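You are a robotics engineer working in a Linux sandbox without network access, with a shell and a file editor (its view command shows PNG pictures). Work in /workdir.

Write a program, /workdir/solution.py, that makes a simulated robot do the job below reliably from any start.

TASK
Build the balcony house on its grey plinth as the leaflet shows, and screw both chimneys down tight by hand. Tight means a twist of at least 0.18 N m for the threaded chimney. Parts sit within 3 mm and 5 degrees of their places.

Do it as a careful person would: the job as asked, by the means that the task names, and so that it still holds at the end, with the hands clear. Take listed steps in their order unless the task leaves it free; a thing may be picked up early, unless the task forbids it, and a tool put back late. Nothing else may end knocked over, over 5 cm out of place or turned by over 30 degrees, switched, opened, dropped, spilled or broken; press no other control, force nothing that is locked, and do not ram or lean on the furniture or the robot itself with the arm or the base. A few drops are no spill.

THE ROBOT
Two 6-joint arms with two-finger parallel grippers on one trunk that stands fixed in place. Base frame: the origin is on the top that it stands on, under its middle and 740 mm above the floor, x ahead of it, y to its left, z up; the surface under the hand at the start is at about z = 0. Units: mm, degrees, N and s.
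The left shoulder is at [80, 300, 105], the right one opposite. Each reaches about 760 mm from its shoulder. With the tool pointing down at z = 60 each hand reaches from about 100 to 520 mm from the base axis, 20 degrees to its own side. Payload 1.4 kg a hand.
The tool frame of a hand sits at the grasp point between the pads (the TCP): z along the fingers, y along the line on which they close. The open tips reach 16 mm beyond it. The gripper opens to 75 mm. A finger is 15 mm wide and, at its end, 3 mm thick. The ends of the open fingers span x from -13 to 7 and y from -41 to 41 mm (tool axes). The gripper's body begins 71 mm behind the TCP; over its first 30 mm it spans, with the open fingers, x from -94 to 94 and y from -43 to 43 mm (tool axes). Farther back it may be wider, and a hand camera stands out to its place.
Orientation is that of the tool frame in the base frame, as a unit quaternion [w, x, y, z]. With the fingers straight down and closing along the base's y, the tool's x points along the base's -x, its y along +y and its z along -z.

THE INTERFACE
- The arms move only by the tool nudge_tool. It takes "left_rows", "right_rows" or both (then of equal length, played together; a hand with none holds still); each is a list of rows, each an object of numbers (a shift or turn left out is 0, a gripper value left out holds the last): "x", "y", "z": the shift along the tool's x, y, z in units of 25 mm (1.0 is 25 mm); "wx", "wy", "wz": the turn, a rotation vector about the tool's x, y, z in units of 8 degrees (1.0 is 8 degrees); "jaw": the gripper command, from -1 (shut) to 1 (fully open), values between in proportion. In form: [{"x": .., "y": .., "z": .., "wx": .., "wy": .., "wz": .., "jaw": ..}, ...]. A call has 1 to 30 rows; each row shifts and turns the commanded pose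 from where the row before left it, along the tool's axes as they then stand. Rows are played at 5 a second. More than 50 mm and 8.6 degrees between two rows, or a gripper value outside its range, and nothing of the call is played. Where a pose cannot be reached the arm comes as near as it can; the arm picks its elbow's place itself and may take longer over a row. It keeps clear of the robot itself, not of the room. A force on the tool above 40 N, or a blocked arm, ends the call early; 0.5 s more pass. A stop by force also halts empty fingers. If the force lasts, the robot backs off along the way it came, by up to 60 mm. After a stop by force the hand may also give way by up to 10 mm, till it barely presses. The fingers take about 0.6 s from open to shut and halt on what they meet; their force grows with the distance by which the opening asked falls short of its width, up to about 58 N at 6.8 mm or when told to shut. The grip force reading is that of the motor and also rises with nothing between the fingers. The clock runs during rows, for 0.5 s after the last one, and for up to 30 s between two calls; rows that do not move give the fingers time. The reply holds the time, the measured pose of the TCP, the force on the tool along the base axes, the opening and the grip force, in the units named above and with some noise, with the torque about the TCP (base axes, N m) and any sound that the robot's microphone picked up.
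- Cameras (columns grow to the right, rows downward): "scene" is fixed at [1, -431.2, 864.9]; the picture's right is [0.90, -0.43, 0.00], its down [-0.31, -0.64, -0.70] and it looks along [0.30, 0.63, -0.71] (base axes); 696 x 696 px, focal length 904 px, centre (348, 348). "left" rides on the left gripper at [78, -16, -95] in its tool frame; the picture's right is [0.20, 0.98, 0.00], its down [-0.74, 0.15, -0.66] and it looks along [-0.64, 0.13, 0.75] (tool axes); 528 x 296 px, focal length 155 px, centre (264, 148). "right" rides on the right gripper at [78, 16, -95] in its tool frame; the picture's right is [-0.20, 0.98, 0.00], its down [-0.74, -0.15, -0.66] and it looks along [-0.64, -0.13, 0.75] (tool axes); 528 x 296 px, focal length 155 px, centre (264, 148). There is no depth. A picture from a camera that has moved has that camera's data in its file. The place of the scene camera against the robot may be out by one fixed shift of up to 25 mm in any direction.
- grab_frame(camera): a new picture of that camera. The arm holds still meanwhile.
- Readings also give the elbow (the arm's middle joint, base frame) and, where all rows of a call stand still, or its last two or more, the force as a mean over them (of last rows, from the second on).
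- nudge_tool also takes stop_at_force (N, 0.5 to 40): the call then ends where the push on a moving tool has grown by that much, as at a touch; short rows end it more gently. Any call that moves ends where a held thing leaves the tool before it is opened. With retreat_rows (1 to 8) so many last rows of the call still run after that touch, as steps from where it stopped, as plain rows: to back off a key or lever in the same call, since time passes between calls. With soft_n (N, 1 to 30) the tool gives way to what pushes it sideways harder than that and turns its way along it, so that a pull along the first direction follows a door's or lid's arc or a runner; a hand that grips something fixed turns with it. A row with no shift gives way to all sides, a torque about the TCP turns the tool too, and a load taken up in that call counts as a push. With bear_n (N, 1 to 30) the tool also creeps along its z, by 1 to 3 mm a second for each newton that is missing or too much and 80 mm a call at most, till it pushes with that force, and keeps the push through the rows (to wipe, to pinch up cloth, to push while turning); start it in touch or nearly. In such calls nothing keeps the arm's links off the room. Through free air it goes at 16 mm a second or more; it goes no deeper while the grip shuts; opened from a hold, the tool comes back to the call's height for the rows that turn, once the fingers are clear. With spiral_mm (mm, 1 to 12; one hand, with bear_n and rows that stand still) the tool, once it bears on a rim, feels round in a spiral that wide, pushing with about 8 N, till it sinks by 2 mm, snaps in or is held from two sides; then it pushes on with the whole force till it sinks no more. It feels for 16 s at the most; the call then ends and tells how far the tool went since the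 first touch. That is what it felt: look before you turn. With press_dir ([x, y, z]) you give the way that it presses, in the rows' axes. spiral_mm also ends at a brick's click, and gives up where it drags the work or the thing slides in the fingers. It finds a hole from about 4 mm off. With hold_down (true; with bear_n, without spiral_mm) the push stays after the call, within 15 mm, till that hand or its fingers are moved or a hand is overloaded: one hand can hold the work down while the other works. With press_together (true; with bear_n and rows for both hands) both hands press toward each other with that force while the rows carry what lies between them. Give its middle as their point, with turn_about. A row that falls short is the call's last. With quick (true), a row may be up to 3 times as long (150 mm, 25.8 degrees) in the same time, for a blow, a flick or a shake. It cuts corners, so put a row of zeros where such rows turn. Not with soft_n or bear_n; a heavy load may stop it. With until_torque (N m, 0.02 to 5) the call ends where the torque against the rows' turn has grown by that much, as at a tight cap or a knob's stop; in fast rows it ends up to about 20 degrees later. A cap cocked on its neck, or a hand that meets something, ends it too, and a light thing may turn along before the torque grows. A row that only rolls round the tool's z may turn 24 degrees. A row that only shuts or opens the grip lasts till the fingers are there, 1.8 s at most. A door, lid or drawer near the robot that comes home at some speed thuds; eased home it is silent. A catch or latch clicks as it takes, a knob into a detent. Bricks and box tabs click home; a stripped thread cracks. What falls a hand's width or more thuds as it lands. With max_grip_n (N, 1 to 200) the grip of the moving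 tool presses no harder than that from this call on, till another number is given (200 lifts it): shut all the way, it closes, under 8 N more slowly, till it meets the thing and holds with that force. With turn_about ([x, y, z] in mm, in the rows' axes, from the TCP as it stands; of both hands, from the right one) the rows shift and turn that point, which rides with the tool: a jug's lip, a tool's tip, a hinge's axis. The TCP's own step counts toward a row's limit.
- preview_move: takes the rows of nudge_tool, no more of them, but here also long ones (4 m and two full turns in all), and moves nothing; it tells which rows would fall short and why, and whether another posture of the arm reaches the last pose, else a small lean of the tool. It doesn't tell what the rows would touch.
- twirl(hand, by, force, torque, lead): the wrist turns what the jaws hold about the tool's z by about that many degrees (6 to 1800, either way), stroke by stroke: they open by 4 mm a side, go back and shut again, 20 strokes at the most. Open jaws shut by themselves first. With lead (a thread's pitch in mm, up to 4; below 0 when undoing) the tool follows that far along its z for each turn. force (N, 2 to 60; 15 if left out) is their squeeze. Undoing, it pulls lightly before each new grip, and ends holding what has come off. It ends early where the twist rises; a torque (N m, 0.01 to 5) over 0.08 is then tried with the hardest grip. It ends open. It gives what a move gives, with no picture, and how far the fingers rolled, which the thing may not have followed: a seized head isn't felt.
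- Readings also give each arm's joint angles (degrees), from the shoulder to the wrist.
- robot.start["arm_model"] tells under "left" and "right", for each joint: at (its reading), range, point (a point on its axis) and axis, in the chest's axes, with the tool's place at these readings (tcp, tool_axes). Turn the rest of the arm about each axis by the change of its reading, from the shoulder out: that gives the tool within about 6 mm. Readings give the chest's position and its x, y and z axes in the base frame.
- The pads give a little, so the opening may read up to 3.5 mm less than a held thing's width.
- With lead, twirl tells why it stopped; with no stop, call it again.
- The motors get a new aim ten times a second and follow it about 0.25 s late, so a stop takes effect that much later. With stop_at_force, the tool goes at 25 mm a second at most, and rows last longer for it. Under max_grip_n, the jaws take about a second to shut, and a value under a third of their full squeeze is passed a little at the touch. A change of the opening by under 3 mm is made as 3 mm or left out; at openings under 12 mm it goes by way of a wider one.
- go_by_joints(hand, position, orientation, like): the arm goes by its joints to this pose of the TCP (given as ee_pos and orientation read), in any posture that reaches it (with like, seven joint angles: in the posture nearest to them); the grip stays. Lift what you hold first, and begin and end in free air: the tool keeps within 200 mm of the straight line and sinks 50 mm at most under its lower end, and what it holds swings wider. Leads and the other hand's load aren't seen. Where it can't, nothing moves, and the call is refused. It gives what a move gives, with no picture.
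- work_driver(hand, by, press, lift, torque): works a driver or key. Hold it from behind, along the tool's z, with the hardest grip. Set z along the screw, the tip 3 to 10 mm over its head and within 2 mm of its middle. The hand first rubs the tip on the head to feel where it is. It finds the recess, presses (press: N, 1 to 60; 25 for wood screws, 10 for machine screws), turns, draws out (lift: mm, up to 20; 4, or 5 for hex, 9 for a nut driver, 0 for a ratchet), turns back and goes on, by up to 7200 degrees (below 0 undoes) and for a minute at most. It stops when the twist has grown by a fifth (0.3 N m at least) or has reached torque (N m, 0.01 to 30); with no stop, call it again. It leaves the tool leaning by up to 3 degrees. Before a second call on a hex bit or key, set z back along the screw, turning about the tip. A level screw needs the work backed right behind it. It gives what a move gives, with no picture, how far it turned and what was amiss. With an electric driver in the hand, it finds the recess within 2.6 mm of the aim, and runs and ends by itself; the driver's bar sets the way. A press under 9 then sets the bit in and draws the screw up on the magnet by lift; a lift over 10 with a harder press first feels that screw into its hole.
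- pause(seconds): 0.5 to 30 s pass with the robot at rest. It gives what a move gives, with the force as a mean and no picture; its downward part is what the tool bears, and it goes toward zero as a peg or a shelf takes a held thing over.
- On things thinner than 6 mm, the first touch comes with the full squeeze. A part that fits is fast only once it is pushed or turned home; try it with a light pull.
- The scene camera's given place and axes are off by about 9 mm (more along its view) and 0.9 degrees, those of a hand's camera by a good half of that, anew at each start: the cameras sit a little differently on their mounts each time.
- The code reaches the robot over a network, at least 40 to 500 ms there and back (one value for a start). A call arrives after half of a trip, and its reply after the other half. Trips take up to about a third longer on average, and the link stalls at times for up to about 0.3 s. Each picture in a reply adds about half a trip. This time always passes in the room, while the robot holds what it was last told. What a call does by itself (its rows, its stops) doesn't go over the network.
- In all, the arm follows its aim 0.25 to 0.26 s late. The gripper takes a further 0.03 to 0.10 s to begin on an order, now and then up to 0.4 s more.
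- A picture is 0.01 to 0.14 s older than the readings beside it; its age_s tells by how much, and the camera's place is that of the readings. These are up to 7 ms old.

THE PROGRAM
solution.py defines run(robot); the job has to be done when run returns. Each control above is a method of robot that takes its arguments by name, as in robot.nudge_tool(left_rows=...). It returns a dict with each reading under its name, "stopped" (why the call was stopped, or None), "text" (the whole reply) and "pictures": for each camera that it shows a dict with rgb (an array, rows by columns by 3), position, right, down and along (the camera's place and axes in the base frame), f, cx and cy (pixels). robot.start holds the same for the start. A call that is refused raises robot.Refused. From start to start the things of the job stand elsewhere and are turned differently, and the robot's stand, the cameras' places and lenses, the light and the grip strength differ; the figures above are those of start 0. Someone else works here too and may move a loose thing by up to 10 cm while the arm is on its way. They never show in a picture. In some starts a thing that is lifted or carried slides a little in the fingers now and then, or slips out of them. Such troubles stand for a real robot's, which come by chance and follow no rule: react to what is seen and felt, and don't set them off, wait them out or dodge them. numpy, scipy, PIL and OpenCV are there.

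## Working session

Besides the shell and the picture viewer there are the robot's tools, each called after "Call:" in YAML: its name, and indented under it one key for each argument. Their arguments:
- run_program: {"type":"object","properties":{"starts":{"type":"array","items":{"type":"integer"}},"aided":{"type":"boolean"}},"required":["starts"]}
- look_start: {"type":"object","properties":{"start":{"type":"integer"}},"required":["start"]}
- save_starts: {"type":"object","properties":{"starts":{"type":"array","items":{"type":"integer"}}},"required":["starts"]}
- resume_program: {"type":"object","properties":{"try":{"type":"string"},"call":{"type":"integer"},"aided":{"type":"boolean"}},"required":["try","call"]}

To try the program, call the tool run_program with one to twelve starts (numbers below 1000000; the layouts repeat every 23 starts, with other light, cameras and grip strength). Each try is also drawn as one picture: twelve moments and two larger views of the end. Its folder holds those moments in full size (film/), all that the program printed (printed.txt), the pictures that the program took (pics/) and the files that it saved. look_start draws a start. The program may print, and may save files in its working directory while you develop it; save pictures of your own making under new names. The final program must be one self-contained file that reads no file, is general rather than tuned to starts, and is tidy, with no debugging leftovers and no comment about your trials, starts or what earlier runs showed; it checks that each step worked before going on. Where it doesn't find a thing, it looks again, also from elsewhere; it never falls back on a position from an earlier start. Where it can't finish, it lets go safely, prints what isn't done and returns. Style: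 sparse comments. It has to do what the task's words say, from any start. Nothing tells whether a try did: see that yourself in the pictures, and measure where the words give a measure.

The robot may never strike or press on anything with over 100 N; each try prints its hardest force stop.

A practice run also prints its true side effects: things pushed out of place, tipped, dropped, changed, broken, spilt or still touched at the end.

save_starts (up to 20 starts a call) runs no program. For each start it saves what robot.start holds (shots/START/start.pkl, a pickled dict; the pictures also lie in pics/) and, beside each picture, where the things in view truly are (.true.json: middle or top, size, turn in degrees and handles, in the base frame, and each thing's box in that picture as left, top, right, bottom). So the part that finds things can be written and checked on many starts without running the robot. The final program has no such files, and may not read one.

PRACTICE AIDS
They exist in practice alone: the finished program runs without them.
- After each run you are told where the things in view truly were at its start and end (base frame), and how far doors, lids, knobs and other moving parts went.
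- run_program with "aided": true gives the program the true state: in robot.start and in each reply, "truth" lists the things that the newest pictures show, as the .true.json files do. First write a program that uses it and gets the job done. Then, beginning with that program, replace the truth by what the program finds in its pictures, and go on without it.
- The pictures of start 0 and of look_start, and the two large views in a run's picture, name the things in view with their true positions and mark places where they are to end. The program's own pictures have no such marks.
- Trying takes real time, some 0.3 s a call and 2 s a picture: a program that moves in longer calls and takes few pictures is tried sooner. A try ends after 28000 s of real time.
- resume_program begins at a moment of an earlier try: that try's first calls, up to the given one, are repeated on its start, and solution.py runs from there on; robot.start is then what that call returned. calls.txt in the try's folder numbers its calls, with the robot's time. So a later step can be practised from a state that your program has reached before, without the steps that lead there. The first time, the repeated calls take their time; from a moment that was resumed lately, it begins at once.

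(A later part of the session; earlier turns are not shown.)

```bash
cd /workdir && ls && wc -l src/*.py
```

```text
__pycache__
an2.py
an5.py
an8.py
build.py
cfg.json
col.npz
data6.py
dev.py
dry.py
dry2.py
ed.py
exp1.py
fallen.py
fing.pkl
fr.pkl
lastpics.py
lay.py
lg.sh
lint.py
mv.py
off.py
old
par.json
pics
probe4.py
probe5.py
probe6.py
probe7.py
probe8.py
probelib.py
resume.txt
runs
shots
slips.py
solution.py
src
start0
t1.py
t2.py
t3.py
t4.py
t5.py
t_find.py
t_loc.py
t_search.py
t_site.py
v
vw.py
   139 src/arm.py
   327 src/find.py
   455 src/job.py
   158 src/kin.py
    81 src/parts.py
   513 src/plan.py
   293 src/see.py
   125 src/solid.py
   287 src/watch.py
  2378 total
Screwing (run 014): pitch 1 mm, ~1470 deg to seat, then torque_z reading rises 0.0064 Nm/deg (running 0.04+-0.025, sticking noise 0.07); house turns at 0.45; no crack at 0.46. 90 deg strokes at lean 42 feasible (+-60). Sim ~1.9 s real per sim s with whole house.
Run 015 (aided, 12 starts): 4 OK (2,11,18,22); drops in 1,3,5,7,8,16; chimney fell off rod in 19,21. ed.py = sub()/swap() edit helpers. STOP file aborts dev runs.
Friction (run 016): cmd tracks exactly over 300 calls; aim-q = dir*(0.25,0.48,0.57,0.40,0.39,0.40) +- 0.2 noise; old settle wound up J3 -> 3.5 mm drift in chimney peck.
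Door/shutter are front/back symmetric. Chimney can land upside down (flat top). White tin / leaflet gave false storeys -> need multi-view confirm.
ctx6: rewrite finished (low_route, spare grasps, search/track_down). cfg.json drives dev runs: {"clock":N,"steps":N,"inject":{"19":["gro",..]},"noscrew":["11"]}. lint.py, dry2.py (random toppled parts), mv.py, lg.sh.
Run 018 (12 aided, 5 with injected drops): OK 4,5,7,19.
```

```bash
cd /workdir && cat src/job.py
```

```text
from watch import *

# ---------------------------------------------------------------- handling parts

OVER_ENTRY = 24.0
GRIP_SPREAD = (1.2, 0.4, 1.2, 0.6, 1.5, 0.6)
SLIDE_SPREAD = (6, 0.3, 6, 0.5, 10, 0.5)


class Handler(Watch):
    def __init__(self, robot):
        super().__init__(robot)
        self.leg = None

    def lose(self, part, why):
        self.forget(part)
        raise Setback(f"the {part.name} {why}")

    def refind(self, part, views):
        """Refines where a loose part lies."""
        before, tries = part.T, []
        for widely in (False, True)[:1 + (len(views) == 1)]:
            part.T = before
            if widely:
                part.loosen(9, 7)
                Matcher(views[0], part.shape.paint[0]).search([part], part, part.spread, self.parts)
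            part.ground(2.5, 2.5)
            outlines = align(views, [part], [part] + [view.node for view in views], self.parts, FINE)
            merit = rate(part, [o for o in outlines if o.view is views[-1]], views[-1:], self.parts)
            tries.append(((0.3 if merit is None else merit) - 0.04 * widely, part.T))
        merit, part.T = max(tries, key=lambda t: t[0])
        log("refind", part.name, twist(inv(before) @ part.T), np.array([t[0] for t in tries]), getattr(part, "dbg", 0))  # DEV
        snap("refind" + part.name, views, outlines) if len(views) > 1 or merit < 0.4 else 0  # DEV
        if merit < 0.3:
            part.T = before
            self.lose(part, "is not where it was")

    def grip(self, arm, part, take, opening, width):
        """Comes down on a part, looking at it on the way, and shuts the jaws."""
        self.travel(self.use(arm), arm.joints(backed(part.world @ take, TABLE_RISE)), opening)
        planned, views = part.world @ take, [self.look(arm)]
        self.refind(part, views)
        over = min(apply(part.world, part.shape.corners)[:, 2].max() - apply(planned, PAD * UP)[2] + 17, 50)
        if apart(planned, part.world @ take)[0] < 7:
            arm.settle(backed(part.world @ take, over), 2.0)
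            views.append(self.look(arm))
            self.refind(part, views)
        tool, within = part.world @ take, min((opening - width) / 6, 1.5)
        if self.take_stock([views[-1], self.scene()]) or len(views) == 1 or apart(planned, tool)[0] > 7:
            raise Setback("a part has been moved")
        if norm((arm.tool - backed(tool, over))[:2, 3]) > 1.3 * within:
            arm.settle(backed(tool, over), within)
        try:
            arm.settle(tool, 1.0, 12)
        except Setback:
            self.lose(part, "could not be reached")
        log("at grasp", twist(inv(tool) @ arm.tool), (arm.tool - tool)[:3, 3])  # DEV
        arm.jaws(0)
        log("shut", arm.width, width, (arm.tool - tool)[:3, 3])  # DEV
        if not -4.5 < arm.width - width < 3.5:
            arm.jaws(opening)
            self.lose(part, "is not in the fingers as it should be")

    def pick(self, leg):
        arm, part, self.leg = leg.arm, leg.part, leg
        self.grip(arm, part, leg.take, leg.opening, leg.width)
        off = apply(inv(arm.tool) @ part.world @ leg.take, PAD * UP) * (1, 0, 1)
        part.T, part.parent = shift(-PAD * UP) @ inv(leg.grasp), Node(shift(off), arm.node, GRIP_SPREAD)
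        arm.load(part)
        arm.line(raised(arm.tool, CARRY_HEIGHT + 2), 10)
        self.measure_hold(arm)

    def slipped(self, arm):
        return arm.held and arm.width < self.leg.width - 5

    def check_grip(self, arm):
        if self.slipped(arm):
            raise Setback(f"the {arm.held.name} slipped out of the fingers")

    def measure_hold(self, arm, at_house=False):
        """Refines where the held part sits in the fingers, and where the house stands."""
        self.check_grip(arm)
        part, hold, views = arm.held, arm.held.parent, [self.look(arm)]
        if at_house:
            views.append(self.scene())
            self.refind_house(views)
        before, tries = hold.T, []
        for widen in (0, 0.5, 1, 2):
            hold.T = before
            if widen:
                Matcher(views[0], part.shape.paint[0]).search([part], hold, widen * np.array(SLIDE_SPREAD), self.parts)
            hold.put(hold.T, GRIP_SPREAD)
            outlines = align(views[:1], [part], [hold], self.parts, FINE)
            share, amount = agreement(outlines)
            tries.append(((share - 0.06 * widen) * amount ** 0.3 * (share > 0.5 or not widen), hold.T, hold.prior))
            log("hold try", widen, share, amount, twist(inv(before) @ hold.T), level=2)  # DEV
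            if share > 0.72 - 0.1 * widen:
                break
        hold.T, hold.prior = max(tries, key=lambda t: t[0])[1:]
        if at_house:
            self.plinth.ground(1.0, 0.6)
            outlines = align(views, [part, *self.house()], [hold, self.plinth, views[1].node], self.parts, FINE[1:])
        log("hold", part.name, twist(shift(-PAD * UP) @ hold.T), np.array([t[0] for t in tries]), [np.round(agreement(outlines, part, v), 2) for v in views])  # DEV
        snap("hold" + part.name, views, outlines)  # DEV

    def let_go(self, arm, rise):
        part = arm.held
        part.T, part.parent, part.base = part.world, None, 0.0
        arm.jaws(opening_for(self.leg.width))
        arm.load(None)
        arm.line(backed(arm.tool, rise), 16)

    def tool_for(self, arm, pose):
        return pose @ inv(arm.held.world) @ arm.tool

    def haul(self, arm, tool):
        arm.follow(self.low_route(arm, tool))
        self.check_grip(arm)

    def check_room(self, arm, tool, planned, rise):
        """Makes sure that a tool pose still works when it is no longer the planned one."""
        distance, angle = apart(tool, planned)
        if distance > 40 or angle > 25 or max(distance, angle) > 6 and self.strain(
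                arm, backed(tool, 2), opening_for(arm.width), self.obstacles(arm), rise) == np.inf:
            raise Setback(f"the {arm.held.name} has slid in the fingers, or its place has moved")

    def lower(self, arm, tool, height, step):
        """Goes down to a height over a tool pose; tells how far short of it the hand stays."""
        arm.line(raised(tool, height), step, touching=True)
        log("lower", height, (arm.tool - raised(tool, height))[:3, 3], rotvec((arm.tool @ inv(tool))[:3, :3]), arm.force)  # DEV
        self.check_grip(arm)
        return arm.tool[2, 3] - tool[2, 3] - height

    def set_down(self, arm, place, rest):
        part, planned = arm.held, self.tool_for(arm, place)
        self.haul(arm, backed(planned, CARRY_HEIGHT))
        self.measure_hold(arm)
        tool = self.tool_for(arm, place)
        self.check_room(arm, tool, planned, TABLE_RISE)
        arm.settle(raised(tool, 8), 2.0)
        if self.lower(arm, tool, -2.5 * (bottom(part.name, place) < 1), 5) > 7:
            self.reserved = hulls(part.name, place) + self.reserved
            raise Setback(f"something is under the {part.name}")
        arm.ease()
        self.let_go(arm, TABLE_RISE)
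        part.T = rest
        self.refind(part, [self.look(arm)])

    def put_aside(self, arm):
        """Sets the held part down wherever that can be done as it sits in the fingers."""
        self.measure_hold(arm)
        for height, spare in itertools.product((0, 4, 10, 20), (False, True)):
            places, rested, cost = self.free_places(arm.held, 400, spare)
            places = raised(places, height)
            cost += self.strain(arm, self.tool_for(arm, places), opening_for(arm.width), self.obstacles(arm), TABLE_RISE)
            if (cost < np.inf).any():
                return self.set_down(arm, places[cost.argmin()], rested[cost.argmin()])
        raise Setback(f"found no place to put the {arm.held.name} down")


# ---------------------------------------------------------------- the job

FEEL_OFFSETS = [(0, 0), (0, 0), (1.3, 0), (-1.3, 0), (0, 1.3), (0, -1.3), (1.8, 1.8), (-1.8, -1.8), (1.8, -1.8), (-1.8, 1.8)]
SEAT_PLAY = 2.2
THREAD_START = 4.5
STROKE = 90.0
SNUG, TIGHT = 0.12, 0.31
MOST_SETBACKS = 12


class Job(Handler):
    def __init__(self, robot):
        super().__init__(robot)
        self.drag, self.fitted, self.tight, self.high = None, {}, set(), set()
        self.turned = collections.Counter()

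    def fit(self, leg, step):
        """Brings the held part over its guide, feels it in and lowers it to its seat."""
        arm, part = leg.arm, leg.part
        planned = self.seat(step) @ leg.twin @ leg.grasp

        def seated():
            tool = self.tool_for(arm, self.seat(step) @ leg.twin)
            release = max(step.release + planned[2, 3] - tool[2, 3], step.release) if step.release else 0
            self.check_room(arm, raised(tool, release), raised(planned, step.release), step.entry - release + 10)
            return tool, release or -2.5

        self.haul(arm, raised(seated()[0], step.entry + OVER_ENTRY))
        self.measure_hold(arm, True)
        inside = max(step.entry - 10, -2.5)
        for offset in FEEL_OFFSETS:
            arm.settle(raised(seated()[0], step.entry + 7), 1.5, 8)
            self.measure_hold(arm, True)
            tool, end = seated()
            tool = shift(self.plinth.world[:3, :2] @ offset) @ tool
            arm.settle(raised(tool, step.entry + 4), 0.5, 8)
            self.dev_relative(part, step)  # DEV
            if self.lower(arm, tool, inside, 4) < (8.3 if step.name == "chimney" else 5):
                break
            arm.line(raised(tool, step.entry + 10), 8)
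        else:
            raise Setback(f"the {part.name} would not go in")
        for height in np.linspace(inside, end, math.ceil(abs(inside - end) / 45) + 1)[1:]:
            if self.lower(arm, tool, height, 9) > 14:
                break
        arm.ease()
        self.dev_relative(part, step)  # DEV

    def seat(self, step):
        return self.named(step.host)[0].world @ shift(step.seat)

    def gauge(self, arm, step, heights):
        """Tells how high over its seat a fitted part stands; None if it is not on its guide."""
        part, level = self.fitted[step].part, (inv(self.plinth.world) @ self.seat(step))[2, 3]
        seated = raised(part.T, level - part.T[2, 3])
        for again in range(3):
            part.T, tries = seated, []
            views = self.views_of(part.middle, 2, 260) if again else [self.look(arm)]
            views.append(self.scene())
            self.refind_house(views, part)
            for height in heights:
                part.put(raised(seated, height), (0.5, 0.5, 3, 0.6, 0.6, 6 if step.name == "chimney" else 0.5))
                outlines = align(views, [part], [part], self.parts, FINE[1:])
                merit = rate(part, outlines, views, self.parts) or 0
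                tries.append((merit * agreement(outlines)[1] ** 0.3, merit, part.T))
                if height > 4 + step.release and max(t[1] for t in tries) > 0.62:
                    break
            _, merit, part.T = max(tries, key=lambda t: t[0])
            high = part.T[2, 3] - level
            log("gauge", part.name, twist(inv(seated) @ part.T), merit, [(round(t[1], 2), round(t[2][2, 3] - level, 1)) for t in tries[:4]], getattr(part, "dbg", 0))  # DEV
            snap("gauge" + part.name, views, [Outline(v, part, self.parts) for v in views])  # DEV
            self.dev_relative(part, step)  # DEV
            if merit > 0.35 if again else merit > 0.45 and high < rest_height(step) + SEAT_PLAY:
                return high
        return None

    def confirm(self, step):
        """Sees that a part has gone home, and helps it down if it hasn't."""
        leg = self.fitted[step]
        arm, part = leg.arm, leg.part
        opening = 0 if step.release else opening_for(leg.width)
        for last in (False, False, True):
            high = self.gauge(arm, step, np.arange(0, step.entry + 2, 3.5))
            if high is None:
                del self.fitted[step]
                self.lose(part, "is not in its place")
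            if high < rest_height(step) + SEAT_PLAY:
                part.T = raised(part.T, rest_height(step) - high)
                return self.high.discard(step)
            on_top = part.shape.high[0, 2] - apply(leg.grasp, PAD * UP)[2] + 8
            tool = raised(part.world @ leg.grasp, on_top if step.release else 0)
            if last or self.strain(arm, tool, opening, self.things([part]), 45) == np.inf:
                return self.high.add(step)
            self.travel(self.use(arm), arm.joints(raised(tool, 45)), opening)
            arm.settle(tool, 1.0, 8)
            arm.jaws(0)
            self.lower(arm, tool, rest_height(step) - high - 6, 4)
            arm.ease()
            arm.jaws(opening)
            arm.line(raised(arm.tool, 50))

    def screw(self, step):
        """Gives a chimney some strokes, and small steps once it grows snug, till it is tight."""
        arm, part = self.use(self.builder()), self.fitted[step].part
        width = PINCHES["chimney"][0][2]
        opening, outward = opening_for(width), heading(part.middle - arm.foot)

        def tools(yaw, height=0.0):
            return shift(part.middle + (7 + height) * UP) @ rz(yaw) @ ry(180 - lean) @ shift(-PAD * UP)

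        def swing(a, b, height, **options):
            arc = np.linspace(a, b, math.ceil(abs(b - a) / 7.6 + 0.01) + 1)[1:]
            return arm.play(arm.joints(tools(arc, height)), touching=height < 0, **options)

        ways = []
        for lean, start in itertools.product(TURNING_LEAN + np.array([0, -7, 7, 14]), outward + np.arange(15, 76, 15)):
            arc = tools(start - np.linspace(0, STROKE, 7))
            ways.append((self.strain(arm, arc, opening, self.things([part]), 35).max(), lean, start))
        cost, lean, start = min(ways, key=lambda way: way[0])
        if cost == np.inf:
            raise Setback("there is no room to turn the chimney")
        yaw = start - (start - heading(part.world[:, 0])) % 45
        self.travel(arm, arm.joints(tools(yaw, 35)), opening)
        arm.settle(tools(yaw, 20), 2.0)
        twists = []
        for stroke in range(6):
            if stroke:
                swing(yaw, start, 0)
                yaw = start
            if norm((arm.tool - tools(yaw))[:3, 3] * (1, 1, 0.4)) > 1.6:
                arm.settle(tools(yaw), 1.2, 12)
            arm.jaws(0)
            if abs(arm.width - width) > 5.5:
                raise Setback("the chimney is not between the fingers")
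            first = heading(arm.tool[:, 2])
            if not twists or twists[-1] < SNUG:
                swing(yaw, start - STROKE, -2, until_torque=SNUG)
                twists.append(arm.torque[2])
                yaw += wrap(heading(arm.tool[:, 2]) - yaw)
            while yaw > start - STROKE + 3 and not is_tight(twists):
                swing(yaw, yaw - 7.5, -2)
                twists.append(arm.torque[2])
                yaw -= 7.5
            if twists[-1] > SNUG:
                arm.ease()
            angle = wrap(first - heading(arm.tool[:, 2]))
            part.T = raised(part.T @ rz(-angle), -angle / 360)
            self.turned[step] += angle
            log("stroke", self.turned[step], arm.width, np.array(twists[-8:]), (arm.tool - tools(yaw))[:3, 3])  # DEV
            arm.jaws(opening)
            if is_tight(twists):
                break
        arm.line(raised(arm.tool, 35))
        high = self.gauge(arm, step, (0, 2.2, THREAD_START))
        if high is None:
            del self.fitted[step], self.turned[step]
            self.lose(part, "has come off its rod")
        if is_tight(twists):
            if high > 3 and self.turned[step] < 900:
                raise Setback("the chimney binds before it is down")
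            self.tight.add(step)
        elif self.turned[step] > 3000:
            raise Setback("the chimney does not come tight")

    def slide_plinth(self):
        drag, plinth = self.drag, self.plinth
        arm, opening = drag.arm, opening_for(drag.width)
        self.grip(arm, plinth, drag.grasp, opening, drag.width)
        grasp = inv(plinth.world) @ arm.tool
        tools = drag.path @ grasp
        arm.play(arm.joints(np.concatenate([straight(a, b, 4)[1:] for a, b in zip(tools, tools[1:])])), touching=True)
        arm.ease()
        plinth.T, self.drag, self.reserved = arm.tool @ inv(grasp), None, self.reserved[-2:]
        log("dragged", twist(inv(drag.path[-1]) @ plinth.T), arm.width)  # DEV
        arm.jaws(opening)
        arm.line(raised(arm.tool, TABLE_RISE))
        self.refind_house([self.look(arm), self.scene()])

    def prepare_site(self):
        if self.drag is None:
            self.drag = self.plan_drag(self.plinth)
            self.reserved = [hulls("plinth", T)[0] for T in self.drag.path] + [
                capsule(np.eye(4), self.drag.path[-1][:3, 3], self.drag.arm.foot, 45)]
            log("drag planned", apart(self.drag.path[0], self.drag.path[-1]))  # DEV
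        in_way = [p for p in self.loose() if not p.racked and sweep_gaps(self.drag.path[None, 1:], p)[0] < 6]
        if in_way:
            self.carry(self.next_leg(in_way[0]))
        else:
            self.slide_plinth()

    def carry(self, leg, step=None):
        log("LEG", leg.part.name, leg.arm.hand, "final" if leg.final else leg.place[:2, 3], "pinch", apply(leg.grasp, PAD * UP), "lean", np.degrees(np.arccos(-leg.grasp[2, 2])), self.dbg)  # DEV
        self.pick(leg)
        if not leg.final:
            place = leg.place @ leg.twin
            self.check_room(leg.arm, self.tool_for(leg.arm, place), place @ leg.grasp, TABLE_RISE)
            return self.set_down(leg.arm, place, leg.rest @ leg.twin)
        try:
            self.fit(leg, step)
        except Setback:
            if not self.slipped(leg.arm) or norm((leg.part.world - self.seat(step))[:2, 3]) > 6:
                raise
        self.let_go(leg.arm, min(step.entry + OVER_ENTRY, 60))
        part, seat, self.fitted[step] = leg.part, self.seat(step), leg
        twin = rz(heading((inv(seat) @ part.T)[:, 0])) if step.name == "chimney" else leg.twin
        part.T, part.parent = inv(self.plinth.world) @ seat @ twin, self.plinth
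        self.confirm(step)

    def undone(self):
        return [step for step in STEPS if step not in (self.tight if step.name == "chimney" else self.fitted)]

    def advance(self, step):
        if not self.surveyed:
            return self.survey()
        if step in self.fitted:
            return self.screw(step)
        parts = [part for part in self.loose() if part.name == step.name]
        if not parts:
            raise Setback(f"the {step.name} is not to be found")
        if not self.fitted and not self.handy(self.plinth, 7):
            return self.prepare_site()
        seat = self.seat(step)
        part = min(parts, key=lambda p: norm(p.middle - seat[:3, 3]) - 1000 * bool(self.leg and p is self.leg.part))
        self.carry(self.next_leg(part, raised(seat, step.release), step.entry - step.release + OVER_ENTRY), step)

    def clear_hands(self):
        for arm in self.arms:
            if arm.held:
                arm.jaws(0)
            if self.slipped(arm):
                self.forget(arm.held)
                arm.load(None)
            cramped = self.clearance(arm, arm.q[None], arm.width, self.obstacles(arm), self.unknown_height)[0] < 8
            if cramped and not arm.held:
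                arm.jaws(opening_for(arm.width) if arm.squeeze > 5 else arm.width)
                arm.line(backed(arm.tool, np.clip(self.unknown_height + 30 - arm.tool[2, 3], 50, 130)), 14)
            if arm.held:
                arm.line(raised(arm.tool, 20), 10)
                self.put_aside(arm)

    def recover(self):
        """Frees the hands after a setback, and finds the house and the parts again."""
        self.drag = None
        self.clear_hands()
        if not self.surveyed:
            return
        fell = bool(self.hints)
        if not fell:
            self.refind_house(self.views_of(self.plinth.middle, 2, 300) + [self.scene()])
        self.search()
        rail, balusters = ([step for step in self.fitted if step.name == name] for name in ("handrail", "baluster"))
        for step in (rail or balusters) * fell:
            self.confirm(step)

    def build(self):
        shaken, left = False, len(STEPS)
        for _ in range(200):
            checkpoint(self)  # DEV
            if len(self.undone()) < left:
                self.setbacks, left = 0, len(self.undone())
            if not left or self.setbacks > MOST_SETBACKS:
                break
            try:
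                if shaken:
                    self.recover()
                shaken = False
                self.advance(self.undone()[0])
            except (Setback, self.robot.Refused) as why:
                print("Setback:", why)
                log("SETBACK", why); versus_truth(self)  # DEV
                self.setbacks, shaken = self.setbacks + 1, True

    def finish(self):
        for action in [self.clear_hands] * 2 + [functools.partial(self.park, arm) for arm in self.arms]:
            with contextlib.suppress(Setback, self.robot.Refused):
                action()
        left = [f"{step.name} sits high" for step in self.high] + [
            f"{step.name} not {'tight' if step in self.fitted else 'fitted'}" for step in self.undone()]
        print("Not done: " + ", ".join(left) if left else "The house is built and both chimneys are tight.")
    def dev_relative(self, part, step): relative_truth(self, part, step)  # DEV


def rest_height(step):
    return THREAD_START if step.name == "chimney" else 0.0


def is_tight(twists):
    """Tight by two readings in a row, or by a lasting lower one when the house turns along."""
    return sum(twists[-2:]) > 2 * TIGHT or len(twists) > 4 and min(twists[-5:]) > 0.22


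def run(robot):
    job = Job(robot)
    job.build()
    job.finish()
```

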